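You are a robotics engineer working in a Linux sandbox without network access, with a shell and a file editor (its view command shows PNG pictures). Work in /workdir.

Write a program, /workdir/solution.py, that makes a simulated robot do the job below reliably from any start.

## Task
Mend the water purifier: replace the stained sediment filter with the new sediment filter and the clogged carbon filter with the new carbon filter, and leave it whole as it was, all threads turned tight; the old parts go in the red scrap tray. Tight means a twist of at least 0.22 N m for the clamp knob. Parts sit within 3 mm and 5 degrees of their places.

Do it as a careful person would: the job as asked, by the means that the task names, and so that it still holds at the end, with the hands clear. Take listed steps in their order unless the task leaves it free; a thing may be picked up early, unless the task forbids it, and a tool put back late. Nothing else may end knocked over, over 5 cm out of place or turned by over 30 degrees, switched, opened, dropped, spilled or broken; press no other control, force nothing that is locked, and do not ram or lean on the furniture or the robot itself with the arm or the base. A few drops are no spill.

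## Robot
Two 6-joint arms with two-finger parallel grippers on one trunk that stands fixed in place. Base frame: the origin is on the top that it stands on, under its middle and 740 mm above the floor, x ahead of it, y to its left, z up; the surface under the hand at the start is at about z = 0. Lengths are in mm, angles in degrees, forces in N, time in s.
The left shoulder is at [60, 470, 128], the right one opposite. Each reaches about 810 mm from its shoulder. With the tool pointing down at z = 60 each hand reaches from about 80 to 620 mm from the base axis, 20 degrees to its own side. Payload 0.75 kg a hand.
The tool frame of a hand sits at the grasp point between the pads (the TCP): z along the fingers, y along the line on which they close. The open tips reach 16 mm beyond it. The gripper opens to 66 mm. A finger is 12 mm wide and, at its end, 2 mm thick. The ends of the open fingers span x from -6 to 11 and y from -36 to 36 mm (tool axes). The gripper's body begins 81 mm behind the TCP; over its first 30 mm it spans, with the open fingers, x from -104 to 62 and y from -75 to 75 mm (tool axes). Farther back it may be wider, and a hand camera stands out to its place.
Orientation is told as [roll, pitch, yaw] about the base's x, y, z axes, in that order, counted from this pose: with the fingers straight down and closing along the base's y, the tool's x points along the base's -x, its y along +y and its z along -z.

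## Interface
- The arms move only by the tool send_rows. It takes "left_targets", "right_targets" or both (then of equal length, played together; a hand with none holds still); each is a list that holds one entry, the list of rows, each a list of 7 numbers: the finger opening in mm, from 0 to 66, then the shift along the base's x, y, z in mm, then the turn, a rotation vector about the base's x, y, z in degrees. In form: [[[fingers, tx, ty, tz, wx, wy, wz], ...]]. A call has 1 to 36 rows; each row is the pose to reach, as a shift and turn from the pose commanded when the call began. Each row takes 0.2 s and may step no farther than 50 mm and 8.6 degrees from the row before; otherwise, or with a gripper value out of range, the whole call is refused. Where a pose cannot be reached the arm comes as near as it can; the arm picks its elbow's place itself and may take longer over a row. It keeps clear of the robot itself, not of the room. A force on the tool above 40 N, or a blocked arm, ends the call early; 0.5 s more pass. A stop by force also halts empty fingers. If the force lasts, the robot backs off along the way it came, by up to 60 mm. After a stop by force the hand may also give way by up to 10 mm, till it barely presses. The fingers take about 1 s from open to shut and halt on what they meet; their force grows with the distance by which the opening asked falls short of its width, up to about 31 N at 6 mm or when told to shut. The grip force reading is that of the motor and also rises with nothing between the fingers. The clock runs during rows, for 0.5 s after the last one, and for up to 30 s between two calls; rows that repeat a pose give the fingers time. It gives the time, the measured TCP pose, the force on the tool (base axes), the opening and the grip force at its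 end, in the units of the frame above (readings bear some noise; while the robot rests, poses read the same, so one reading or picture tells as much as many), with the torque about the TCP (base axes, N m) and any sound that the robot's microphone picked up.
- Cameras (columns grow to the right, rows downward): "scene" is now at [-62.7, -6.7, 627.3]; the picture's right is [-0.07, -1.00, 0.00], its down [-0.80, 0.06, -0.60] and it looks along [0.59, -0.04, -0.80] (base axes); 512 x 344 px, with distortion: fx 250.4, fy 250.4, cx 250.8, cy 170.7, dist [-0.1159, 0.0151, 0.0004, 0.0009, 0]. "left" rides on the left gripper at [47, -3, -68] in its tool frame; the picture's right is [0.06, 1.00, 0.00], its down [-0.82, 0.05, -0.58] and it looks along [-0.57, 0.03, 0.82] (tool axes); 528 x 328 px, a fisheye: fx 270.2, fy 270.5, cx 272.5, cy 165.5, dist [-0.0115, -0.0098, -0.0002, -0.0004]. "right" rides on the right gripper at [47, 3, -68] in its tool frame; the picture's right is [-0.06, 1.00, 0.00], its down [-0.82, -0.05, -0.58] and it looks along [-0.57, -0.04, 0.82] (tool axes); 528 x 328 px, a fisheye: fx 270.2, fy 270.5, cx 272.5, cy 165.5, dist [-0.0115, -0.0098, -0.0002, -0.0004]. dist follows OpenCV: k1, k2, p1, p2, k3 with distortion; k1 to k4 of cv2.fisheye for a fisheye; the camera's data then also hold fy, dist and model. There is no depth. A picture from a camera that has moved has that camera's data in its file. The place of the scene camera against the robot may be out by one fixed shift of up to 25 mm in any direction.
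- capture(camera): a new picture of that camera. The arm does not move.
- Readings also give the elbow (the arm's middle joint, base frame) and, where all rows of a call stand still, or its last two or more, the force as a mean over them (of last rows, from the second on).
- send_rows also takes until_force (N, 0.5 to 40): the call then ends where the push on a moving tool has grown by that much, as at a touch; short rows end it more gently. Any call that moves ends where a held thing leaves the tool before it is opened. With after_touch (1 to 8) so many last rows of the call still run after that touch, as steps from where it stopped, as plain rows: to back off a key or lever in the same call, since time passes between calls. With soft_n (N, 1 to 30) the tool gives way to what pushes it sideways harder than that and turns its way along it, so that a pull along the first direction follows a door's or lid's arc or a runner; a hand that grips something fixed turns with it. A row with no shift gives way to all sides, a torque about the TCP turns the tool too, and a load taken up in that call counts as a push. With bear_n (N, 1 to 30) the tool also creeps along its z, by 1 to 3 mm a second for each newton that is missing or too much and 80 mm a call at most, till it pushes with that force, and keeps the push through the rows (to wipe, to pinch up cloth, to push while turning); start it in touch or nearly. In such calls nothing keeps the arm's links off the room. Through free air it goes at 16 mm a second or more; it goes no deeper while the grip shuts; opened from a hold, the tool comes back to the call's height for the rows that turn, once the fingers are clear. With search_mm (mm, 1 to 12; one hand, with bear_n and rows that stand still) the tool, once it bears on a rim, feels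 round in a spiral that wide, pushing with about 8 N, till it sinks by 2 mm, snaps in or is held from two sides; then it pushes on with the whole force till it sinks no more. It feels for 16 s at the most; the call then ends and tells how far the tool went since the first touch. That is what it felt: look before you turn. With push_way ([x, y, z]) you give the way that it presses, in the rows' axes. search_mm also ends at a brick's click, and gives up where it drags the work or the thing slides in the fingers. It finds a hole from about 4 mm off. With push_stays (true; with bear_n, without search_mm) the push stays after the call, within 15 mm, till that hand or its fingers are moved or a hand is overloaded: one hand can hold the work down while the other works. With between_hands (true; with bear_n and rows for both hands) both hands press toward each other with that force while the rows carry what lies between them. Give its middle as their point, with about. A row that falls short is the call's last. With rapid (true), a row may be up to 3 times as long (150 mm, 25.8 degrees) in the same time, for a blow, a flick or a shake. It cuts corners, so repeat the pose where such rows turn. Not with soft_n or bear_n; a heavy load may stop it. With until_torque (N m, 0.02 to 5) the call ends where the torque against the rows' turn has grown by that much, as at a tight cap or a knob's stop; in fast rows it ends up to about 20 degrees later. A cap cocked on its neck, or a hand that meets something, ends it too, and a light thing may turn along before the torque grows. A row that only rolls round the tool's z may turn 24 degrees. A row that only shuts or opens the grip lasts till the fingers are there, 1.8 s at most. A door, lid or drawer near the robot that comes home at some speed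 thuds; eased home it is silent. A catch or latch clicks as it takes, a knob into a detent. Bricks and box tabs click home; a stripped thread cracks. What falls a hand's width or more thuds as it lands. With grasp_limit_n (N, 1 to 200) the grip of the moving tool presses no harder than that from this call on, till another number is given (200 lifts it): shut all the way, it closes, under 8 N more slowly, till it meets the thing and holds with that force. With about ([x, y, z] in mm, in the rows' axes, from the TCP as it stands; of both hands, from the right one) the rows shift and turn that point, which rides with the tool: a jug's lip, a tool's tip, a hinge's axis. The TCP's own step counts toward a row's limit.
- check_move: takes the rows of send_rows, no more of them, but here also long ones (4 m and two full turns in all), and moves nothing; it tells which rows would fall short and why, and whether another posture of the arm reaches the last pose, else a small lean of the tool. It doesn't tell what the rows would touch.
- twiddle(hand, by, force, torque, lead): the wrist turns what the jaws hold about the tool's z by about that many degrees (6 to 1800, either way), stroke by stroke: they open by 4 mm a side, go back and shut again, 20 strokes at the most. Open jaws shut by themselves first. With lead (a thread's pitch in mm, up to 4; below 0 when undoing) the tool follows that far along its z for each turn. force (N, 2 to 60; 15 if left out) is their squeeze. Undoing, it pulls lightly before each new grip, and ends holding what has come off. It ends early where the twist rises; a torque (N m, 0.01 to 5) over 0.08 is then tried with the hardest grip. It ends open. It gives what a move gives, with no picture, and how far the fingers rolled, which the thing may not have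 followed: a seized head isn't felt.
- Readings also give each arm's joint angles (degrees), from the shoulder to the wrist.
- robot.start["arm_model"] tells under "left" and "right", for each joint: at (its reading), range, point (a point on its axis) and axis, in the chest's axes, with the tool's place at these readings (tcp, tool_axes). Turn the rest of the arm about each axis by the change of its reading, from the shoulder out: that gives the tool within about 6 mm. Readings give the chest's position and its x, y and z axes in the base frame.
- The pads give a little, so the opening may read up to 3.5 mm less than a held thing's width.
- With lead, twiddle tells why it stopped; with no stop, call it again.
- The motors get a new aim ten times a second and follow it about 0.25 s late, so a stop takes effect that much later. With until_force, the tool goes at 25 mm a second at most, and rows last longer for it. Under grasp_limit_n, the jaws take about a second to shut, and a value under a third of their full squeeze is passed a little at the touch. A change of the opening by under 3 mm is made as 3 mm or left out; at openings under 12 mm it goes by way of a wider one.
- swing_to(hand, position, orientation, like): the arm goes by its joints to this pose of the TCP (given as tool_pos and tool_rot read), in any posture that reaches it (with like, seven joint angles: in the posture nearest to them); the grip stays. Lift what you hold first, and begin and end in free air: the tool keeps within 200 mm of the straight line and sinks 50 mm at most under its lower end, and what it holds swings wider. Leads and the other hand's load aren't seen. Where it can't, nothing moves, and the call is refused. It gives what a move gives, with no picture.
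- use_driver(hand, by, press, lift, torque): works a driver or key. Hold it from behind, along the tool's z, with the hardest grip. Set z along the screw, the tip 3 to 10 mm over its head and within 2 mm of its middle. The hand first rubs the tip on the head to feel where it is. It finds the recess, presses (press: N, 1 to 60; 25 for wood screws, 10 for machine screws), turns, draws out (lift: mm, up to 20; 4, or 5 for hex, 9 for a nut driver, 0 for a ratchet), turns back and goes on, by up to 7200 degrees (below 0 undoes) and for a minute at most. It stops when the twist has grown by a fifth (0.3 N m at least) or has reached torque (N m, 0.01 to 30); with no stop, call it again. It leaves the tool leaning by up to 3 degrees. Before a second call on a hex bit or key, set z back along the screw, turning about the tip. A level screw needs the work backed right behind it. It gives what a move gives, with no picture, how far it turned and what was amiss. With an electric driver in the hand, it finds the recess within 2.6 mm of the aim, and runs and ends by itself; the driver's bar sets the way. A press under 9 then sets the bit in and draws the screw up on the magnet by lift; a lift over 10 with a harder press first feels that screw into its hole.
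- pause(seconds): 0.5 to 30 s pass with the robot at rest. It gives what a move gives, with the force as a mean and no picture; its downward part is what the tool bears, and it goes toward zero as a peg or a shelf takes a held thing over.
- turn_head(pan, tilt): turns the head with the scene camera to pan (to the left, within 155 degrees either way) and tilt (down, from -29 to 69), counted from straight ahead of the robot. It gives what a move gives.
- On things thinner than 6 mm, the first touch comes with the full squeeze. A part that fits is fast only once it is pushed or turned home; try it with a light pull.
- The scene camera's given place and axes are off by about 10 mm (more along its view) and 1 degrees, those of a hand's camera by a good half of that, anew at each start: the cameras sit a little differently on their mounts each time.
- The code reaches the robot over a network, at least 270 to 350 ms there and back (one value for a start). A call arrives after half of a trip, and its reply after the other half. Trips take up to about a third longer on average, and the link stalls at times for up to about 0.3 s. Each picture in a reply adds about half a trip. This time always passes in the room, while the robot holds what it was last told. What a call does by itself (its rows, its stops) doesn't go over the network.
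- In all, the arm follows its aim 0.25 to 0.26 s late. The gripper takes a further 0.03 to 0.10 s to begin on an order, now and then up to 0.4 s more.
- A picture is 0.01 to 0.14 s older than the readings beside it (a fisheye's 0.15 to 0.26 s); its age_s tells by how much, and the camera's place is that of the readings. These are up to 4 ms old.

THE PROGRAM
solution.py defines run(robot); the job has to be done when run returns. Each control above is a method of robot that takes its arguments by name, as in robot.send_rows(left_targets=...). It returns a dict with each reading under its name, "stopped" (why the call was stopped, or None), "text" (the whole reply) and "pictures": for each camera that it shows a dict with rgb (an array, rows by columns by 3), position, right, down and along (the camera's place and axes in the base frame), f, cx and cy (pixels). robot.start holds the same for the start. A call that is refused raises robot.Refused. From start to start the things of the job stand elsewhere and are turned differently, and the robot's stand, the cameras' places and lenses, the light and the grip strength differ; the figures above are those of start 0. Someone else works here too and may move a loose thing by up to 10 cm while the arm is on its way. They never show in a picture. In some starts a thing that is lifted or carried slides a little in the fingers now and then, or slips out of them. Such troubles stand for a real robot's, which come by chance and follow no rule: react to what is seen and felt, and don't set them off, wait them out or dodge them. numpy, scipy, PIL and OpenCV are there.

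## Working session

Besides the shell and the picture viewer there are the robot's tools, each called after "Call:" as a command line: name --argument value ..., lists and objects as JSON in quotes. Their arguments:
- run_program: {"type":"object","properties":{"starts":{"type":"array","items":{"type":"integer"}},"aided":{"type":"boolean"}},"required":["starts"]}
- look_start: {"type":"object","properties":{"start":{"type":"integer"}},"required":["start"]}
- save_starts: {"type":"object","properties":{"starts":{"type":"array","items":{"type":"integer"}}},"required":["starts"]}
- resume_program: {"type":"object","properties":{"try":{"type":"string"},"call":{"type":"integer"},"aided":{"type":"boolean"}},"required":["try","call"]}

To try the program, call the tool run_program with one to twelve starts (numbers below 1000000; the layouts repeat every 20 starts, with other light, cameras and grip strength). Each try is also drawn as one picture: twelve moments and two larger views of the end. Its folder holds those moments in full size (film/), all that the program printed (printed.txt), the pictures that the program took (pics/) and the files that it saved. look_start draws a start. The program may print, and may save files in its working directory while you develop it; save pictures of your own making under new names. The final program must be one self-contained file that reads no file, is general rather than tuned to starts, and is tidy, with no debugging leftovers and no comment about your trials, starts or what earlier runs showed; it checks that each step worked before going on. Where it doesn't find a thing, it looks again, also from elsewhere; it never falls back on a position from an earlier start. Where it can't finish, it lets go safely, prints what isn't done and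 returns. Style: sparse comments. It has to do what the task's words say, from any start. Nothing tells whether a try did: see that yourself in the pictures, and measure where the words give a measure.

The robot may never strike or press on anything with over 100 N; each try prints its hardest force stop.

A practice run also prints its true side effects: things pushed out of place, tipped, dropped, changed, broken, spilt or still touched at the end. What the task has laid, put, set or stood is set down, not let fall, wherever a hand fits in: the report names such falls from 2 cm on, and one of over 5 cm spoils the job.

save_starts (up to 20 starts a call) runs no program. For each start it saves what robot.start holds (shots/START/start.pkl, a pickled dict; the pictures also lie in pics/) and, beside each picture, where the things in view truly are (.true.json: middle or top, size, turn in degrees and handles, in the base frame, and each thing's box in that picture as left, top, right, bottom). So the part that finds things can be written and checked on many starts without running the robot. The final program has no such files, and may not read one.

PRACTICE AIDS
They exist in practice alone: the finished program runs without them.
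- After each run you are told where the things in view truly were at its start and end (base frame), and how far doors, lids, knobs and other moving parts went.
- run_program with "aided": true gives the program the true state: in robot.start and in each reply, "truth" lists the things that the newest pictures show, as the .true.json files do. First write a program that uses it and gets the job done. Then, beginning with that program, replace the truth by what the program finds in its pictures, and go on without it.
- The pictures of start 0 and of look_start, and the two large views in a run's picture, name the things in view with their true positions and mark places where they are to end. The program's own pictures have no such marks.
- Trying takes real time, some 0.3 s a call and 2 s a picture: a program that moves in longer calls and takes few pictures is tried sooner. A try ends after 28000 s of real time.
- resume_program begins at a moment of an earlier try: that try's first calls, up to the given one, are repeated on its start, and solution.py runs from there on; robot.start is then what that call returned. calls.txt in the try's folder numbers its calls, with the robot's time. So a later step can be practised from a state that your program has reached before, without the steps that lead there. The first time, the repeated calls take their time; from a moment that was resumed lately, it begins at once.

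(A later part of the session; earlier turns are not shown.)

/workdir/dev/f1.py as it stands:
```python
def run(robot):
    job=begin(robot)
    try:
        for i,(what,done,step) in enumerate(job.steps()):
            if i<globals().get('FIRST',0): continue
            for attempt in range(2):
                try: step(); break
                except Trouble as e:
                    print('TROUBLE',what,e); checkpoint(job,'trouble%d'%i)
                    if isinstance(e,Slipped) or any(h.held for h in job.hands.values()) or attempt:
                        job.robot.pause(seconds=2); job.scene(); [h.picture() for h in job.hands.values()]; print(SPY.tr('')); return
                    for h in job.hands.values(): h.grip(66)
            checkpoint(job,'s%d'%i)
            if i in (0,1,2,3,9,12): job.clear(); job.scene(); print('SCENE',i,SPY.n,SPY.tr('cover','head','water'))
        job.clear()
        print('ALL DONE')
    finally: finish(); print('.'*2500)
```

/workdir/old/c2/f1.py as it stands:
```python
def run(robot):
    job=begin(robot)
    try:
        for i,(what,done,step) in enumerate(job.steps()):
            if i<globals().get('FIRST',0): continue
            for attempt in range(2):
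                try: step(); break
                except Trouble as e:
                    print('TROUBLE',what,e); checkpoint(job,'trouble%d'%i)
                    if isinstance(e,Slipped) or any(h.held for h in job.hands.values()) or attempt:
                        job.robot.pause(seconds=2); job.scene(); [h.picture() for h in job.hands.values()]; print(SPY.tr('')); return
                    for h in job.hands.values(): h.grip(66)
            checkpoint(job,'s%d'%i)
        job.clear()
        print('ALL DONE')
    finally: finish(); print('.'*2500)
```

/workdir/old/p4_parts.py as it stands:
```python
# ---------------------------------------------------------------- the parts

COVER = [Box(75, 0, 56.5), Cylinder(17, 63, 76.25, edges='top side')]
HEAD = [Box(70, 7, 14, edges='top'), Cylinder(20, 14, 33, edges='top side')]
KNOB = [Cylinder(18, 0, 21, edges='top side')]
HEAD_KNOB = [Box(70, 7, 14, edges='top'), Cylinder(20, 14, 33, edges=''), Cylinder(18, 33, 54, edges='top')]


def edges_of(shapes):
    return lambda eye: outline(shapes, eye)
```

```bash
cd /workdir; ls; ls dev; wc -l dev/p*_*.py dev/dbg.py dev/f1.py; cat mk.sh
```

```text
__pycache__
dev
kin.py
mk.sh
mont.py
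old
pics
runs
shots
solution.py
start0
v
a1.py
a10.py
a11.py
a12.py
a13.py
a14.py
a15.py
a2.py
a3.py
a4.py
a5.py
a6.py
a7.py
a8.py
a9.py
calls.py
cam.py
dbg.py
e1.py
e10.py
e11.py
e12.py
e13.py
e14.py
e15.py
e16.py
e17.py
e18.py
e19.py
e2.py
e20.py
e21.py
e22.py
e23.py
e3.py
e4.py
e5.py
e6.py
e7.py
e8.py
e9.py
f1.py
lib0.py
ov.py
p0_head.py
p1_geom.py
p2_pic.py
p3_fit.py
p4_parts.py
p5_hand.py
p6_job.py
p7_steps.py
pr.sh
sub.py
tools.py
trace.py
zoom.py
   15 dev/p0_head.py
  113 dev/p1_geom.py
  114 dev/p2_pic.py
  281 dev/p3_fit.py
   60 dev/p4_parts.py
  240 dev/p5_hand.py
  284 dev/p6_job.py
  324 dev/p7_steps.py
  101 dev/dbg.py
   17 dev/f1.py
 1549 total
#!/bin/bash
# mk.sh script [run checkpoint-name]
cd /workdir; cat dev/p[0-9]_*.py dev/dbg.py > solution.py
if [ -n "$2" ]; then f=$(ls runs/$2/ck_$3_*.pkl | tail -1); n=${f##*_}; n=${n%.pkl}; echo "CALL0=$n" >> solution.py; echo "STATE='$(base64 -w0 $f)'" >> solution.py; echo "resume runs/$2 call $n"; fi
cat dev/$1.py >> solution.py; python3 -m py_compile solution.py
```

```bash
cd /workdir; cat dev/p0_head.py dev/p1_geom.py dev/p2_pic.py dev/p3_fit.py
```

```text
"""Replace the sediment and carbon filters of the water purifier.

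Poses are 4 x 4 matrices in mm; angles are in degrees. The arms' readings are too coarse for this
job, so every part is measured in the hand's camera by fitting its outline to the picture.
"""
import copy
import functools
import itertools

import cv2
import numpy as np
from scipy import ndimage
from scipy.optimize import least_squares
from scipy.spatial.transform import Rotation

# ---------------------------------------------------------------- geometry

X, Y, Z = np.eye(3)
DOWN = np.diag([-1.0, 1.0, -1.0])
SHOULDER = {'left': np.array([60.0, 470.0, 128.0]), 'right': np.array([60.0, -470.0, 128.0])}
OTHER = {'left': 'right', 'right': 'left'}
WRIST_TO_TCP = 199.7
ARM_SPAN = 605.9
JOINT_RANGE = np.array([-150, -95, 8, -110, 22, -165]), np.array([150, 64, 172, 110, 120, 165])
WORK_AREA = np.array([-30.0, -480]), np.array([570.0, 480])
inv = np.linalg.inv
norm = np.linalg.norm


def rot(vector):
    return cv2.Rodrigues(np.radians(np.asarray(vector, float)))[0]


def rotvec(R):
    return np.degrees(Rotation.from_matrix(R).as_rotvec())


def pose(p=(0, 0, 0), R=None):
    T = np.eye(4)
    T[:3, 3] = p
    if R is not None:
        T[:3, :3] = R
    return T


def upright(x, y, z=0.0, yaw=0.0):
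    return pose((x, y, z), rot(Z * yaw))


def shifted(T, by):
    return pose(by) @ T


def apply(T, points):
    return np.asarray(points, float) @ T[:3, :3].T + T[:3, 3]


def unit(v):
    return v / (norm(v, axis=-1, keepdims=True) + 1e-12)


def wrap(angle, period=360.0):
    return (angle + period / 2) % period - period / 2


def heading(v):
    return np.degrees(np.arctan2(v[1], v[0]))


def yaw_of(T):
    return heading(T[:3, 0])


def lean_of(T):
    return np.degrees(np.arccos(np.clip(T[2, 2], -1, 1)))


def align(a, b):
    """The smallest rotation that takes direction a to direction b."""
    axis = np.cross(a, b)
    return rot(unit(axis) * np.degrees(np.arctan2(norm(axis), np.dot(a, b))))


def bearing(hand, p):
    return heading(np.asarray(p)[:2] - SHOULDER[hand][:2])


def pointing(yaw, tilt=0.0):
    """Fingers down, their tips swung forward by tilt along the heading yaw."""
    return rot(Z * yaw) @ rot(-Y * tilt) @ DOWN


def slack(hand, T):
    """How far the wrist is from the arm's full stretch at this tool pose."""
    return ARM_SPAN - norm(T[:3, 3] - T[:3, 2] * WRIST_TO_TCP - SHOULDER[hand])


def joints(hand, T):
    """The six joint angles of a tool pose, elbow up."""
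    wrist = T[:3, 3] - T[:3, 2] * WRIST_TO_TCP - SHOULDER[hand]
    upper, crank = np.hypot(59.6, 300), np.degrees(np.arctan2(59.6, 300))
    bend = np.arccos(np.clip((wrist @ wrist - upper ** 2 - 300 ** 2) / (600 * upper), -1, 1))
    raised = np.arctan2(norm(wrist[:2]), wrist[2]) - np.arctan2(300 * np.sin(bend), upper + 300 * np.cos(bend))
    forearm = rot(Z * heading(wrist)) @ rot(Y * np.degrees(raised + bend))
    return np.array([heading(wrist), np.degrees(raised) - crank, np.degrees(bend) + crank,
                     *Rotation.from_matrix(forearm.T @ T[:3, :3]).as_euler('ZYZ', degrees=True)])


def tool_at(hand, q):
    upper = rot(Z * q[0]) @ rot(Y * q[1])
    forearm = upper @ rot(Y * q[2])
    R = forearm @ rot(Z * q[3]) @ rot(Y * q[4]) @ rot(Z * q[5])
    return pose(SHOULDER[hand] + upper @ [59.6, 0, 300] + forearm[:, 2] * 300 + R[:, 2] * WRIST_TO_TCP, R)


def spin_of(hand, T):
    """The tool's turn about the vertical, counted from the arm's own plane."""
    flat = align(T[:3, 2], -Z) @ T[:3, :3]
    return wrap(heading(-flat[:, 0]) - bearing(hand, T[:3, 3] - T[:3, 2] * WRIST_TO_TCP))


def between(hand, A, B, share):
    """A pose on the straight way from A to B that keeps the wrist within its range."""
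    p, z = A[:3, 3] + (B[:3, 3] - A[:3, 3]) * share, unit(A[:3, 2] + (B[:3, 2] - A[:3, 2]) * share)
    first, last = (bearing(hand, T[:3, 3] - T[:3, 2] * WRIST_TO_TCP) + spin_of(hand, T) for T in (A, B))
    return pose(p, align(-Z, z) @ pointing(first + (last - first) * share))


# ---------------------------------------------------------------- pictures

# Hue and its tolerance, then the ranges of saturation and of brightness.
TINTS = {'blue': (214, 14, 0.3, 1, 0.12, 1), 'red': (2, 9, 0.33, 1, 0.2, 1), 'purple': (282, 25, 0.17, 0.5, 0.25, 1),
         'green': (132, 25, 0.25, 1, 0.08, 1), 'pink': (322, 22, 0.14, 0.7, 0.2, 1), 'brown': (27, 12, 0.3, 1, 0.08, 1),
         'white': (0, 180, 0, 0.2, 0.5, 1), 'grey': (0, 180, 0, 0.22, 0.14, 0.9), 'black': (0, 180, 0, 0.35, 0, 0.6)}


class Picture:
    def __init__(self, data):
        self.rgb = data['rgb'].astype(np.float32)
        self.smooth = cv2.GaussianBlur(self.rgb, (0, 0), 0.8)
        self.focal = np.array([data['f'], data['fy']])
        self.centre = np.array([data['cx'], data['cy']])
        self.dist = np.asarray(data['dist'], float)
        self.fisheye = data['model'] == 'fisheye'
        u, _, vt = np.linalg.svd(np.array([data['right'], data['down'], data['along']]).T)
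        self.pose = pose(data['position'], u @ vt)
        self.size = self.rgb.shape[1::-1]
        cols, rows = np.meshgrid(np.arange(self.size[0]), np.arange(self.size[1]))
        radius = np.hypot(cols - self.centre[0], rows - self.centre[1])
        self.clear = (cols > 2) & (rows > 2) & (cols < self.size[0] - 3) & (rows < self.size[1] - 3)
        if self.fisheye:
            self.clear &= radius < 268

    def project(self, P):
        """Camera frame to pixels."""
        k = self.dist
        if self.fisheye:
            r = np.hypot(P[..., 0], P[..., 1]) + 1e-9
            angle = np.arctan2(r, P[..., 2])
            t = np.minimum(angle, 1.4) ** 2
            gain = angle * (1 + t * (k[0] + t * (k[1] + t * (k[2] + t * k[3])))) / r
        else:
            depth = np.maximum(P[..., 2], 1.0)
            t = np.minimum((P[..., 0] ** 2 + P[..., 1] ** 2) / depth ** 2, 3.0)
            gain = (1 + t * (k[0] + t * (k[1] + t * k[4]))) / depth
        return P[..., :2] * gain[..., None] * self.focal + self.centre

    def rays(self, pixels):
        """Pixels to unit directions in the camera frame."""
        xy = (np.asarray(pixels, float) - self.centre) / self.focal
        seen = norm(xy, axis=-1) + 1e-9
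        k = self.dist if self.fisheye else self.dist[[0, 1, 4, 4]] * [1, 1, 1, 0]
        r = seen
        for _ in range(12):
            t = r * r
            r = seen / (1 + t * (k[0] + t * (k[1] + t * (k[2] + t * k[3]))))
        angle = r if self.fisheye else np.arctan(r)
        return np.concatenate([xy * (np.sin(angle) / seen)[..., None], np.cos(angle)[..., None]], -1)

    def shows(self, uv):
        cols = np.clip(np.rint(uv[..., 0]).astype(int), 0, self.size[0] - 1)
        rows = np.clip(np.rint(uv[..., 1]).astype(int), 0, self.size[1] - 1)
        return self.clear[rows, cols]

    def colours(self, uv):
        flat = np.asarray(uv, np.float32).reshape(len(uv), -1, 2)
        found = cv2.remap(self.smooth, flat, None, cv2.INTER_LINEAR, borderMode=cv2.BORDER_REPLICATE)
        return found.reshape(*np.shape(uv)[:-1], 3)

    def outline(self, points, tangents):
        """Pixels and picture normals of edge points given in the camera frame."""
        uv = self.project(points)
        along = unit(self.project(points + 0.2 * tangents) - uv)
        return uv, along[:, ::-1] * [1, -1]

    def crossings(self, uv, normals, reach, sign=0):
        """Offsets and strengths (0 to 1) of the picture's edges along each normal."""
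        steps = np.arange(-reach - 1, reach + 1.01, 0.5)
        line = uv[:, None] + steps[:, None] * normals[:, None]
        aside = normals[:, None, ::-1] * [1.5, -1.5]
        profile = (self.colours(line) + self.colours(line + aside) + self.colours(line - aside)) / 3
        change = profile[:, 2:] - profile[:, :-2]
        slope = norm(change, axis=-1)
        slope[np.reshape(sign, (-1, 1)) * change.sum(-1) < 0] = 0
        before, at, after = slope[:, :-2], slope[:, 1:-1], slope[:, 2:]
        peak = (at >= before) & (at > after) & self.shows(line[:, 2:-2])
        offsets = steps[2:-2] + 0.25 * (before - after) / np.minimum(before - 2 * at + after, -1e-6) * peak
        contrast = np.maximum(at - 1.5, 0) / (profile[:, 2:-2].mean(-1) + 30)
        return offsets, peak * contrast / (contrast + 0.08)

    def tints(self):
        """How well each pixel matches each tint, from 0 to 1."""
        hue, saturation, value = cv2.split(cv2.cvtColor(self.smooth / 255, cv2.COLOR_RGB2HSV))
        saturation = saturation * np.minimum(value / 0.15, 1)
        beyond = [np.max([(np.abs(wrap(hue - middle)) - tolerance) / 10, (pale - saturation) / 0.08,
                          (saturation - deep) / 0.08, (dark - value) / 0.1, (value - bright) / 0.12], 0)
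                  for middle, tolerance, pale, deep, dark, bright in TINTS.values()]
        return np.where(self.clear, np.clip(1 - np.array(beyond), 0, 1), 0.35)

    def sample(self, maps, layers, points):
        """Values of stacked maps at points given in the camera frame."""
        uv = np.rint(self.project(points.astype(np.float32))).astype(int)
        return maps[layers, np.clip(uv[..., 1], 0, self.size[1] - 1), np.clip(uv[..., 0], 0, self.size[0] - 1)]

    def edge_maps(self):
        """Nearness to an edge, for each of eight directions of its normal."""
        soft = cv2.GaussianBlur(self.rgb, (0, 0), 1.2)
        dx, dy = (cv2.Sobel(soft, cv2.CV_32F, i, 1 - i, scale=1 / 8) for i in (1, 0))
        light = soft.mean(-1) + 30
        maps = []
        for a in np.arange(8) * np.pi / 8:
            across = norm(dx * np.cos(a) + dy * np.sin(a), axis=-1)
            along = norm(dy * np.cos(a) - dx * np.sin(a), axis=-1)
            contrast = (np.maximum(across - 1.5 * along - 1.0, 0) / light).astype(np.float32)
            strength = contrast / (contrast + 0.06) * self.clear
            strength = cv2.GaussianBlur(cv2.dilate(strength, np.ones((3, 3))), (0, 0), 1.5)
            maps.append(np.where(self.clear, strength, 0.2))
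        return np.array(maps, np.float32)


# ---------------------------------------------------------------- outline fitting

def line(a, b, spacing):
    a, b = np.asarray(a, float), np.asarray(b, float)
    n = max(2, int(norm(b - a) / spacing))
    return a + (b - a) * ((np.arange(n) + 0.5) / n)[:, None], np.tile(unit(b - a), (n, 1))


class Cylinder:
    def __init__(self, radius, z0, z1, at=(0, 0), edges='top side foot', solid=True):
        self.radius, self.z0, self.z1, self.edges, self.solid = radius, z0, z1, edges, solid
        self.at = np.array([*at, 0.0])

    def rim(self, z, n=24):
        a = np.arange(n) * 2 * np.pi / n
        out = np.stack([np.cos(a), np.sin(a), 0 * a], 1)
        return self.at + self.radius * out + Z * z, np.cross(Z, out)

    def corners(self):
        return np.vstack([self.rim(self.z0)[0], self.rim(self.z1)[0]])

    def gap(self, points):
        return norm((points - self.at)[..., :2], axis=-1) - self.radius

    def outline(self, eye):
        n = int(max(12, 2.2 * self.radius))
        parts = [self.rim(z, n) for z, name in ((self.z1, 'top'), (self.z0, 'foot')) if name in self.edges]
        toward = eye - self.at
        distance = norm(toward[:2])
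        if 'back' in self.edges:
            points, tangents = self.rim(self.z1, n)
            away = ((points - self.at) * (eye - points))[:, :2].sum(1) < 0
            parts.append((points[away], tangents[away]))
        if 'side' in self.edges and distance > self.radius + 2:
            for side in (1, -1):
                a = np.arctan2(toward[1], toward[0]) + side * np.arccos(self.radius / distance)
                p = self.at + self.radius * np.array([np.cos(a), np.sin(a), 0])
                parts.append(line(p + Z * self.z0, p + Z * self.z1, 4.0))
        return parts

    def crossing(self, points, rays):
        p, d = (points - self.at)[:, :2], rays[:, :2]
        a, b = (d * d).sum(1) + 1e-9, (p * d).sum(1)
        root = np.sqrt(np.maximum(b * b - a * ((p * p).sum(1) - (self.radius - 0.3) ** 2), 0))
        return (-b - root) / a, (-b + root) / a


class Box:
    def __init__(self, half, z0, z1, at=(0, 0), edges='top side foot', solid=True, chamfer=3.0):
        self.half, self.z0, self.z1, self.edges, self.solid = np.ones(2) * half, z0, z1, edges, solid
        self.at, self.chamfer = np.array([*at, 0.0]), chamfer

    @property
    def plan(self):
        return self.at + np.array([[1, 1, 0], [-1, 1, 0], [-1, -1, 0], [1, -1, 0]]) * [*self.half, 0]

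    def corners(self):
        return np.array([a + (b - a) * s + Z * z for a, b in zip(self.plan, np.roll(self.plan, 1, 0))
                         for s in np.arange(0, 1, 0.1) for z in (self.z0, self.z1)])

    def gap(self, points):
        return norm(np.maximum(np.abs((points - self.at)[..., :2]) - self.half, 0), axis=-1)

    def outline(self, eye):
        parts = []
        for a, b in zip(self.plan, np.roll(self.plan, -1, 0)):
            cut = unit(b - a) * self.chamfer
            for z, name in ((self.z1, 'top'), (self.z0, 'foot')):
                if name in self.edges or (name == 'top' and 'back' in self.edges and np.cross(b - a, eye - a)[2] > 0):
                    parts.append(line(a + cut + Z * z, b - cut + Z * z, 4.0 if name == 'top' else 7.0))
            if 'side' in self.edges:
                parts.append(line(a + Z * self.z0, a + Z * self.z1, 6.0))
        return parts

    def crossing(self, points, rays):
        p, d = (points - self.at)[:, :2], rays[:, :2] + 1e-9
        a, b = (0.3 - self.half - p) / d, (self.half - 0.3 - p) / d
        return np.minimum(a, b).max(1), np.maximum(a, b).min(1)


class Model:
    """Solids and coloured spots about an origin at the thing's foot. It looks alike after a turn by period."""

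    def __init__(self, shapes, spots, period):
        self.shapes, self.spots, self.period = shapes, spots, period
        corners = np.vstack([shape.corners() for shape in shapes])
        self.radius, self.height = norm(corners[:, :2], axis=1).max(), corners[:, 2].max()

    def joined(self, other, at):
        shapes = [copy.copy(shape) for shape in other.shapes]
        for shape in shapes:
            shape.at, shape.z0, shape.z1 = shape.at + [*at[:2], 0], shape.z0 + at[2], shape.z1 + at[2]
        return Model(self.shapes + shapes, self.spots + [(tint, points + at) for tint, points in other.spots], self.period)

    def visible(self, points, eye):
        rays = eye - points + 1e-9
        seen = np.ones(len(points), bool)
        for shape in self.shapes:
            if shape.solid:
                first, last = shape.crossing(points, rays)
                low, high = np.sort([(z - points[:, 2]) / rays[:, 2] for z in (shape.z0 + 0.3, shape.z1 - 0.3)], 0)
                seen &= np.maximum(np.maximum(first, low), 0) >= np.minimum(np.minimum(last, high), 1)
        return seen

    def edges(self, eye):
        """Points and tangents of the edges that can be seen from eye."""
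        points, tangents = (np.vstack(column) for column in zip(*(e for shape in self.shapes for e in shape.outline(eye))))
        seen = self.visible(points, eye)
        return points[seen], tangents[seen]

    def dots(self, eye):
        """The spots that can be seen from eye, and for each the index of its tint."""
        points = np.vstack([points for _, points in self.spots])
        tints = np.concatenate([[list(TINTS).index(tint)] * len(points) for tint, points in self.spots])
        seen = self.visible(points, eye)
        return points[seen], tints[seen]


def hide(picture, polygon, margin=3):
    mask = np.zeros(picture.clear.shape, np.uint8)
    corners = [np.rint(np.clip(polygon, -2000, 2000)).astype(np.int32)]
    cv2.fillPoly(mask, corners, 1)
    cv2.polylines(mask, corners, True, 1, 2 * margin)
    picture.clear = picture.clear & (mask == 0)


def hide_shapes(picture, shapes, T, margin=3):
    for shape in shapes:
        uv = picture.project(apply(T, shape.corners())).astype(np.float32)
        hide(picture, cv2.convexHull(uv)[:, 0], margin)


def nudged(T, step):
    return T @ pose(step[:3], rot(step[3:]))


def difference(A, B):
    D = inv(A) @ B
    return np.concatenate([D[:3, 3], rotvec(D[:3, :3])])


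def refine(picture, edges, T, prior, spread, reaches=(7, 4, 2.5, 2), sign=0):
    """Pull the pose T (camera frame) onto the picture's edges. Gives it, its share of matched edge and their count."""
    weight = 1 / np.asarray(spread, float) ** 2
    for reach in reaches:
        points, tangents = edges(inv(T)[:3, 3])
        uv, normals = picture.outline(apply(T, points), tangents @ T[:3, :3].T)
        shown = picture.shows(uv)
        if shown.sum() < 8:
            return T, 0.0, 0
        points, uv, normals = points[shown], uv[shown], normals[shown]
        offsets, strengths = picture.crossings(uv, normals, reach, sign)
        index = np.arange(len(uv))
        for width in (reach * 0.7, reach * 0.45, reach * 0.3):
            moved = ((picture.project(apply(T, points)) - uv) * normals).sum(1)
            slopes = np.stack([((picture.project(apply(nudged(T, step), points)) - uv) * normals).sum(1) - moved
                               for step in np.eye(6) * 0.05], 1) / 0.05
            gaps = offsets - moved[:, None]
            votes = strengths / (1 + (gaps / width) ** 2)
            best = votes.argmax(1)
            gap, strength = gaps[index, best], strengths[index, best]
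            trust = strength / (1 + (gap / width) ** 2) ** 2 / max(width, 1.0) ** 2
            T = nudged(T, np.linalg.solve(slopes.T @ (slopes * trust[:, None]) + np.diag(weight),
                                          slopes.T @ (trust * gap) - weight * difference(prior, T)))
    matched = np.minimum(strength / 0.45, 1) * np.exp(-0.5 * (gap / 1.0) ** 2)
    return T, matched.mean(), len(matched)


def slide(picture, edges, T, window, keep):
    """The best shifts of the outline across the picture, as (score, pose)."""
    points, tangents = edges(inv(T)[:3, 3])
    placed = apply(T, points)
    uv, normals = picture.outline(placed, tangents @ T[:3, :3].T)
    near = (placed[:, 2] > 0) & (np.abs(uv - np.divide(picture.size, 2)) < np.divide(picture.size, 2) + window).all(1)
    if near.sum() < 8:
        return []
    uv, normals = uv[near], normals[near]
    way = np.rint(np.arctan2(normals[:, 1], normals[:, 0]) / np.pi * 8).astype(int) % 8
    steps = np.arange(-window, window + 1, 2)
    cols, rows = (np.clip(np.rint(uv[:, i, None] + steps).astype(int), 0, picture.size[i] - 1) for i in (0, 1))
    score = (picture.edge_maps[way[:, None, None], rows[:, :, None], cols[:, None, :]] - 0.2).sum(0) / np.sqrt(len(uv))
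    peaks = np.argwhere(score == ndimage.maximum_filter(score, 5))
    middle = np.median(uv, 0)
    found = []
    for r, c in sorted(peaks, key=lambda rc: -score[tuple(rc)])[:keep]:
        turn = align(picture.rays(middle), picture.rays(middle + steps[[c, r]]))
        found.append((score[r, c], pose(R=turn) @ T))
    return found


def steps(limit, step):
    n = int(np.ceil(limit / step - 0.3))
    return np.linspace(-limit, limit, 2 * n + 1) if n > 0 else np.zeros(1)


def sweep(picture, model, camera, guess, radius, lift, turn, keep, edges=True):
    """Try level poses on a grid round the guess. Gives the best few as (score, pose)."""
    eye = inv(camera)[:3, 3]
    grain = (3 if edges else 6) * norm(apply(guess, Z * model.height) - eye) / picture.focal[0]
    across = steps(radius, grain)
    shifts = np.stack(np.meshgrid(across, across, steps(lift, 2 * grain), indexing='ij'), -1)
    places = guess[:2, 3] + shifts[..., :2]
    inside = ((places > WORK_AREA[0]) & (places < WORK_AREA[1])).all(-1)
    offsets = (shifts @ camera[:3, :3].T)[..., None, :]
    yaws = steps(min(turn, model.period / 2), np.degrees(grain / model.radius) * (1.5 if edges else 2.5))
    scores = []
    for yaw in yaws:
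        T = camera @ guess @ pose(R=rot(Z * yaw))
        points, tints = model.dots(inv(T)[:3, 3])
        thin = slice(None, None, len(points) // 50 + 1)
        score = 0.5 * picture.sample(picture.tints, tints[thin], apply(T, points[thin]) + offsets).mean(-1)
        if edges:
            points, tangents = model.edges(inv(T)[:3, 3])
            uv, normals = picture.outline(apply(T, points), tangents @ T[:3, :3].T)
            near = np.flatnonzero((np.abs(uv - picture.centre) < picture.centre + 40).all(1))
            near = near[::len(near) // 130 + 1]
            ways = np.rint(np.arctan2(normals[near, 1], normals[near, 0]) / np.pi * 8).astype(int) % 8
            score += picture.sample(picture.edge_maps, ways, apply(T, points[near]) + offsets).sum(-1) / max(len(near), 30)
        score *= inside
        scores.append(ndimage.gaussian_filter(score, 0 if edges else 1))
    scores = np.array(scores)
    peaks = np.argwhere(scores == ndimage.maximum_filter(scores, 5))
    return [(scores[tuple(i)], shifted(guess, shifts[tuple(i[1:])]) @ pose(R=rot(Z * yaws[i[0]])))
            for i in peaks[np.argsort(-scores[tuple(peaks.T)])[:keep]]]


def tint_share(picture, model, T):
    points, tints = model.dots(inv(T)[:3, 3])
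    shown = picture.shows(picture.project(apply(T, points)))
    return picture.sample(picture.tints, tints[shown], apply(T, points[shown])).mean() if shown.sum() > 2 else 0.0


def locate(picture, model, camera, guess, radius, lift, turn, lean):
    """Search a picture for a standing thing. Gives its pose in the camera frame and the shares of matched edge and tint."""
    guesses = [guess]
    near = 25 * norm(apply(camera @ guess, Z * model.height)) / picture.focal[0]
    if radius > near:
        guesses = [T for _, T in sweep(picture, model, camera, guess, radius, 0, turn, 3, edges=False)] + guesses
    starts = [start for T in guesses for start in sweep(picture, model, camera, T, min(radius, near), lift, turn, 2)]
    spread = [15, 15, lift + 1, lean, lean, 5 if model.period else 0.01]
    fits = []
    for _, T in sorted(starts, key=lambda start: -start[0])[:4]:
        T, share, count = refine(picture, model.edges, camera @ T, camera @ T, spread, reaches=(5, 3.5, 2.5, 2))
        fits.append((T, share * min(count / 30, 1), tint_share(picture, model, T)))
    return max(fits, key=lambda fit: fit[1] + 0.5 * fit[2])


TIP_NEAR, TIP_FAR = np.array([8.69, 0.1, 16.08]), np.array([-1.49, -0.04, 15.91])
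FINGER_INSIDE, FINGER_OUTSIDE = np.array([-0.364, 0.101, -1]), np.array([0.18, 0.509, -1])


def finger_outline(opening):
    parts = [line(TIP_NEAR + 20 * FINGER_OUTSIDE, TIP_NEAR + 1.5 * FINGER_OUTSIDE, 1.5),
             line(TIP_NEAR - X, TIP_FAR + X, 1.0),
             line(TIP_FAR + 1.5 * FINGER_INSIDE, TIP_FAR + 45 * FINGER_INSIDE, 2.5)]
    points, tangents = (np.vstack(column) for column in zip(*parts))
    points = points + Y * opening / 2
    return np.vstack([points, points * [1, -1, 1]]), np.vstack([tangents, tangents * [-1, 1, -1]])


def hide_fingers(picture, tool, opening):
    knuckle = TIP_NEAR + 19 * FINGER_OUTSIDE
    path = [knuckle + Y * 250, knuckle + Y * 60, knuckle, TIP_NEAR, TIP_FAR, TIP_FAR + 80 * FINGER_INSIDE]
    points = np.vstack([np.linspace(a, b, 8) for a, b in zip(path, path[1:])]) + Y * opening / 2
    for side in (1, -1):
        uv = picture.project(apply(tool, points * [1, side, 1]))
        border = picture.centre[0] + side * 400
        hide(picture, np.vstack([uv, [uv[-1, 0], 400], [border, 400], [border, uv[0, 1]]]))


def find_fingers(picture, nominal, opening):
    """The tool's true pose in its camera's frame, from the fingers' outline."""
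    edges = lambda eye: finger_outline(opening)
    nominal = nominal @ pose(X * 2.7)
    guesses = [shifted(nominal, Z * depth) for depth in (-14, -7, 0, 7, 14)]
    starts = sorted((s for guess in guesses for s in slide(picture, edges, guess, 36, 2)), key=lambda s: -s[0])
    fits = [refine(picture, edges, pose(T[:3, 3], nominal[:3, :3]), nominal, [5, 5, 7, 0.3, 0.3, 0.4], sign=-1)
            for _, T in starts[:4]]
    return max(fits, key=lambda fit: fit[1])[:2]
```

```bash
cd /workdir; cat dev/p4_parts.py
```

```text
# ---------------------------------------------------------------- the parts

def circle(radius, z, n=8):
    return Cylinder(radius, z, z).rim(z, n)[0]


def square(half, z):
    return np.array([[x, y, z] for x in (-half, 0, half) for y in (-half, 0, half) if x or y], float)


def filter_model(tint):
    spots = np.vstack([circle(5, 100, 4), circle(12, 100), *(circle(22, z, 5) for z in (35, 60))])
    return Model([Cylinder(22, 0, 96, edges='side foot back'), Cylinder(19.25, 96, 100, edges='top'),
                  *(Cylinder(22, z, z, edges='top', solid=False) for z in (74, 86))], [(tint, spots)], 0)


def tray_model(tint, height):
    spots = np.vstack([square(30, 4), square(58, 4), Box(70, 0, height - 3).corners()[1::2]])
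    return Model([Box(75, 0, height, edges='top', solid=False, chamfer=16)], [(tint, spots)], 90)


COVER = Model([Box(75, 0, 56.5), Cylinder(17, 63, 76.25, edges='top side')],
              [('blue', np.vstack([circle(4, 78, 4), circle(11, 78, 12)])),
               ('white', np.vstack([square(35, 56.5), square(66, 56.5)]))], 90)
COVER_OUTLINE = Model([Box(74.6, 0, 53.5, edges='back side foot')], [], 90)
HEAD = Model([Box(70, 7, 13, edges='top foot'), Cylinder(20.5, 13, 33), Cylinder(4.6, 33, 33, edges='top', solid=False)],
             [('grey', np.vstack([circle(14, 33, 4), square(45, 13), square(64, 13)]))], 90)
KNOB = Model([Cylinder(18, 0, 21, edges='top side'), Cylinder(4.2, 21, 21, edges='top', solid=False)],
             [('black', np.vstack([circle(7, 21, 5), circle(13, 21, 10)]))], 0)

SOCKETS = {'sediment': np.array([-38.0, -38, 26]), 'carbon': np.array([38.0, -38, 26]),
           'membrane': np.array([38.0, 38, 26]), 'mineral': np.array([-38.0, 38, 26])}
HEAD_SEAT, KNOB_SEAT, COVER_SEAT = Z * 119, Z * 152, Z * 125
PITCH, THREAD, SWEEP, TWIST = 1.25, 7.5, 330.0, 0.3
BASE = Box(74.5, 0, 26, edges='top', chamfer=8)
TAP, TAP_ANYWHERE = Box((32, 14), 0, 125, (100, 0), '', False), Cylinder(131, 0, 125, (0, 0), '', False)
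ROD = Cylinder(4, 26, 164.5, edges='top side')
CLOSED_BODY = Model([BASE, TAP_ANYWHERE, ROD, Box(56, 26, 126, edges='')], [('white', square(69, 26))], 90)
STRIPPED_BODY = Model([*CLOSED_BODY.shapes[:3], *(Cylinder(22, 26, 126, at[:2], 'top') for at in SOCKETS.values())],
                      CLOSED_BODY.spots, 90)
OPEN_BODY = Model([BASE, TAP, ROD, *(Cylinder(27.75, 26, 37.5, at[:2], edges='top') for at in SOCKETS.values())],
                  [('white', square(69, 26))], 360)
OPEN_BODY = OPEN_BODY.joined(filter_model('green'), SOCKETS['membrane']).joined(filter_model('pink'), SOCKETS['mineral'])

ROBOT = [Cylinder(55, 0, 700), *(Cylinder(72, 0, 700, at[:2]) for at in SHOULDER.values())]


class Thing:
    """Something loose. The pads take it at the height contact, where it is width across; depth frees it from its seat."""

    def __init__(self, name, own, contact=0.0, width=0.0, depth=0.0):
        self.name, self.own, self.contact, self.width, self.depth = name, own, contact, width, depth
        self.pose = upright(300, 0)
        self.parts = {}
        self.views = {}

    @property
    def model(self):
        return functools.reduce(lambda model, part: model.joined(part.own, self.parts[part][:3, 3]), self.parts, self.own)
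```

```bash
cd /workdir; cat dev/p5_hand.py
```

```text
# ---------------------------------------------------------------- the hands

PAD = np.array([2.5, 0, 13])
LENS = np.array([47.0, 0, -68])
SIGHT = rot(-Y * 22) @ Z
SLACK = 12.0
AWKWARD = 60.0


class Trouble(Exception):
    pass


class Slipped(Trouble):
    pass


def hull(opening):
    """Points on the outside of the fingers, the gripper's body and the camera, in the tool frame."""
    fingers = [(x, side * (opening / 2 + y), 16 - back) for back in range(0, 90, 14) for side in (1, -1)
               for x in (-3 - 0.36 * back, 10 + 0.18 * back) for y in (0, min(3 + back / 2, 42))]
    body = itertools.product(np.linspace(-104, 62, 7), np.linspace(-75, 75, 7), [-81])
    return np.array([*fingers, *body, *itertools.product((35, 66), (-20, 0, 20), [-60])])


def holding(point, yaw, tilt):
    """The tool pose with the pads at a point."""
    return pose(point, pointing(yaw, tilt)) @ pose(-PAD)


YAWS = np.arange(0, 360, 15)
TURNS = np.array([upright(0, 0, 0, yaw) for yaw in YAWS])
HOLDS = np.array([[holding((0, 0, 0), yaw, tilt) for tilt in range(-40, 53, 4)] for yaw in YAWS])


class Hand:
    """One arm. Its pose is the reading, corrected by what its camera has shown of level things."""

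    def __init__(self, robot, name, readings):
        self.robot, self.name, self.readings = robot, name, readings
        self.side = 1 if name == 'left' else -1
        self.opening = 66.0
        self.held, self.grasp = None, np.eye(4)
        self.skew = np.eye(3)
        self.rise = 0.0
        self.aim = DOWN if norm(rotvec(DOWN @ self.reading[:3, :3].T)) < 3 else self.reading[:3, :3]
        self.mount = inv(Picture(robot.start['pictures'][name]).pose) @ self.reading

    def read(self, key):
        return np.asarray(self.readings[f'{self.name}_{key}'], float)

    def call(self, control, **arguments):
        reply = getattr(self.robot, control)(**arguments)
        self.readings.update(reply)
        return reply

    @property
    def reading(self):
        return pose(self.read('tool_pos'), Rotation.from_euler('xyz', self.read('tool_rot'), degrees=True).as_matrix() @ DOWN)

    @property
    def width(self):
        return float(self.read('gripper_width'))

    @property
    def spin(self):
        """The wrist's roll about the tool's z."""
        return -self.side * self.read('joint angles')[6]

    @property
    def outside(self):
        """Points on the hand and its load, in the tool frame."""
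        load = [shape.corners() * [share, share, 1] for shape in self.held.own.shapes for share in (1, 0.6, 0.2)]
        return np.vstack([hull(self.width), apply(self.grasp, np.vstack(load))])

    def about_wrist(self, T, skew, rise):
        wrist = T[:3, 3] - T[:3, 2] * WRIST_TO_TCP
        swing = rot(Z * bearing(self.name, wrist))
        R = swing @ skew @ swing.T @ T[:3, :3]
        return pose(wrist + R[:, 2] * WRIST_TO_TCP + Z * rise, R)

    @property
    def pose(self):
        return self.about_wrist(self.reading, self.skew, self.rise)

    def level(self, seen, height):
        """Correct the pose by a level thing at a known height, seen at this pose in the tool frame."""
        T = self.reading
        swing = rot(Z * bearing(self.name, T[:3, 3] - T[:3, 2] * WRIST_TO_TCP))
        self.skew = swing.T @ align((T @ seen)[:3, 2], Z) @ swing
        self.rise += height - (self.pose @ seen)[2, 3]

    def send(self, path, **options):
        """Play tool poses as rows. The command keeps the lead that it now has over the reading."""
        now = self.reading
        swing = rot(Z * bearing(self.name, now[:3, 3]))
        lead = swing.T @ self.aim @ now[:3, :3].T @ swing
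        rows = []
        for T in path:
            T = self.about_wrist(T, self.skew.T, -self.rise)
            swing = rot(Z * bearing(self.name, T[:3, 3]))
            aim = swing @ lead @ swing.T @ T[:3, :3]
            turn = rotvec(aim @ self.aim.T)
            if rows and norm(turn) > 1 and norm(turn - rows[-1][4:]) > 180:
                turn = turn - 360 * unit(turn)
            rows.append([self.opening, *(T[:3, 3] - now[:3, 3]), *turn])
        reply = self.call('send_rows', **{f'{self.name}_targets': [np.round(rows, 3).tolist()]}, **options)
        now = self.reading
        if 'now the measured' in (reply['stopped'] or ''):
            aim = now[:3, :3]
        elif reply['stopped'] or norm(rotvec(aim @ now[:3, :3].T)) > 4:
            aim = swing @ lead @ swing.T @ now[:3, :3]
        self.aim = aim
        if self.held and self.width < self.held.width - 12:
            raise Slipped(f'the {self.held.name} slipped out of the fingers')
        return reply

    def roll(self, target, by, climb=0.0, rate=20.0, **options):
        """Turn about the tool's own axis, starting from the pose target."""
        n = int(np.ceil(abs(by) / rate))
        shares = [*(np.arange(1, n + 1) / n), 1.0]
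        return self.send([shifted(target, Z * climb * s) @ pose(R=rot(Z * by * s)) for s in shares], **options)

    def way(self, stations, step):
        """Rows through these poses, slower at both ends."""
        legs = list(zip([self.pose, *stations], stations))
        marks = np.cumsum([0] + [max(norm(B[:3, 3] - A[:3, 3]) / step,
                                     4 * norm(difference(A, between(self.name, A, B, 0.25))[3:]) / 7, 0.01) for A, B in legs])
        n = int(np.ceil(1.3 * marks[-1]))
        shares = np.arange(1, n + 1) / n
        places = np.interp(shares - 0.3 * np.sin(2 * np.pi * shares) / (2 * np.pi), marks / marks[-1], range(len(marks)))
        return [between(self.name, *legs[int(at)], at % 1) for at in np.minimum(places, len(legs) - 1e-6)]

    def wiggle(self, target, size=0.9, rows=12):
        """A fading shake of each joint, which frees it from its friction."""
        q = joints(self.name, target)
        rest = tool_at(self.name, q)
        return [target @ inv(rest) @ tool_at(self.name, q + np.array([1, 1, -1, 1, -1, 1]) * a * (-1) ** i)
                for i, a in enumerate(np.linspace(size, 0.1, rows))]

    def go(self, target, step=25.0, wiggle=False, via=(), **options):
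        path = self.way([*via, target], step) + (self.wiggle(target) if wiggle else []) + [target]
        while True:
            reply = self.send(path[:36], **options)
            if len(path) <= 36 or reply['stopped']:
                return reply
            path = path[36:]
            path = self.way(path[:1], step) + path[1:]

    def settle(self, target, within=0.6, tries=5, step=25.0):
        for _ in range(tries):
            off = target[:3, 3] - self.pose[:3, 3]
            if norm(off * [1, 1, 0.35]) < within and norm(difference(self.pose, target)[3:]) < within:
                break
            self.go(target, step, wiggle=True)

    def grip(self, opening):
        self.opening = float(opening)
        return self.send([self.pose] * 3)

    def reachable(self, T):
        """The pose, drawn back toward the shoulder as far as the arm's span asks."""
        back = -(rot(Z * bearing(self.name, T[:3, 3])) @ X)
        for _ in range(60):
            if slack(self.name, T) > SLACK / 2:
                break
            T = shifted(T, 5 * back)
        return T

    def travel(self, target, height):
        """Up to a safe height, across, and down to the target."""
        start = self.pose
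        for T in (shifted(T, Z * max(height - T[2, 3], 0)) for T in (start, target)):
            if min(norm(difference(T, end)) for end in (start, target)) > 8:
                self.go(self.reachable(T), 32)
        self.go(target, 32 if target[2, 3] > height - 8 else 20)

    def tilt_for(self, point, yaw):
        """The least tilt with which the pads reach a point."""
        for tilt in range(50):
            if slack(self.name, holding(point, yaw, tilt)) > SLACK:
                return tilt
        return 90

    def viewpoint(self, point, distance):
        for tilt in range(0 if norm((point - SHOULDER[self.name])[:2]) > 190 else -24, 60, 2):
            R = pointing(bearing(self.name, point), tilt)
            T = pose(point - R @ (LENS + distance * SIGHT), R)
            if slack(self.name, T) > SLACK:
                break
        return T

    def picture(self):
        picture = Picture(self.robot.capture(camera=self.name)['pictures'][self.name])
        hide_fingers(picture, self.mount, self.width)
        return picture

    def calibrate(self):
        picture = Picture(self.robot.capture(camera=self.name)['pictures'][self.name])
        self.mount, share = find_fingers(picture, inv(picture.pose) @ self.reading, self.width)
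        return share

    def look(self, thing, radius=12, lift=6, turn=4, picture=None):
        """Measure a standing thing near its last place. Tells whether it is there."""
        picture, model = picture or self.picture(), thing.model
        if self.held:
            hide_shapes(picture, self.held.own.shapes, self.mount @ self.grasp)
        T, share, tint = locate(picture, model, self.mount @ inv(self.pose), thing.pose, radius, lift, turn,
                                4 if model.period and not self.held else 1.5)
        seen = inv(self.mount) @ T
        found = share > (0.5 if tint > 0.45 else 0.68) and lean_of(self.pose @ seen) < 8
        if found:
            self.adopt(thing, seen)
        return found

    def adopt(self, thing, seen):
        """Note where a standing thing is, given its pose in the tool frame."""
        self.level(seen, thing.pose[2, 3])
        T = self.pose @ seen
        thing.pose = upright(*T[:3, 3], yaw_of(T))
        thing.views[self.name] = thing.pose, self.skew, self.rise

    def recall(self, thing):
        """Take up again what this hand last measured at a thing."""
        if self.name in thing.views:
            thing.pose, self.skew, self.rise = thing.views[self.name]

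    def inspect(self, picture=None):
        """Measure how the held thing sits in the fingers. Tells whether it could be seen."""
        picture = picture or self.picture()
        model = self.held.own
        guesses = [self.mount @ pose(PAD + Z * slid) @ pose(R=rot(Y * swing)) @ pose(-PAD) @ self.grasp
                   for slid in (0, 5) for swing in (0, -4, 4)]
        spread = [5, 5, 8, 6, 6, 6 if model.period else 0.01]
        T, share, count = max((refine(picture, model.edges, guess, guess, spread) for guess in guesses), key=lambda fit: fit[1])
        if share > 0.45:
            self.grasp = inv(self.mount) @ T
        return share > 0.45
```

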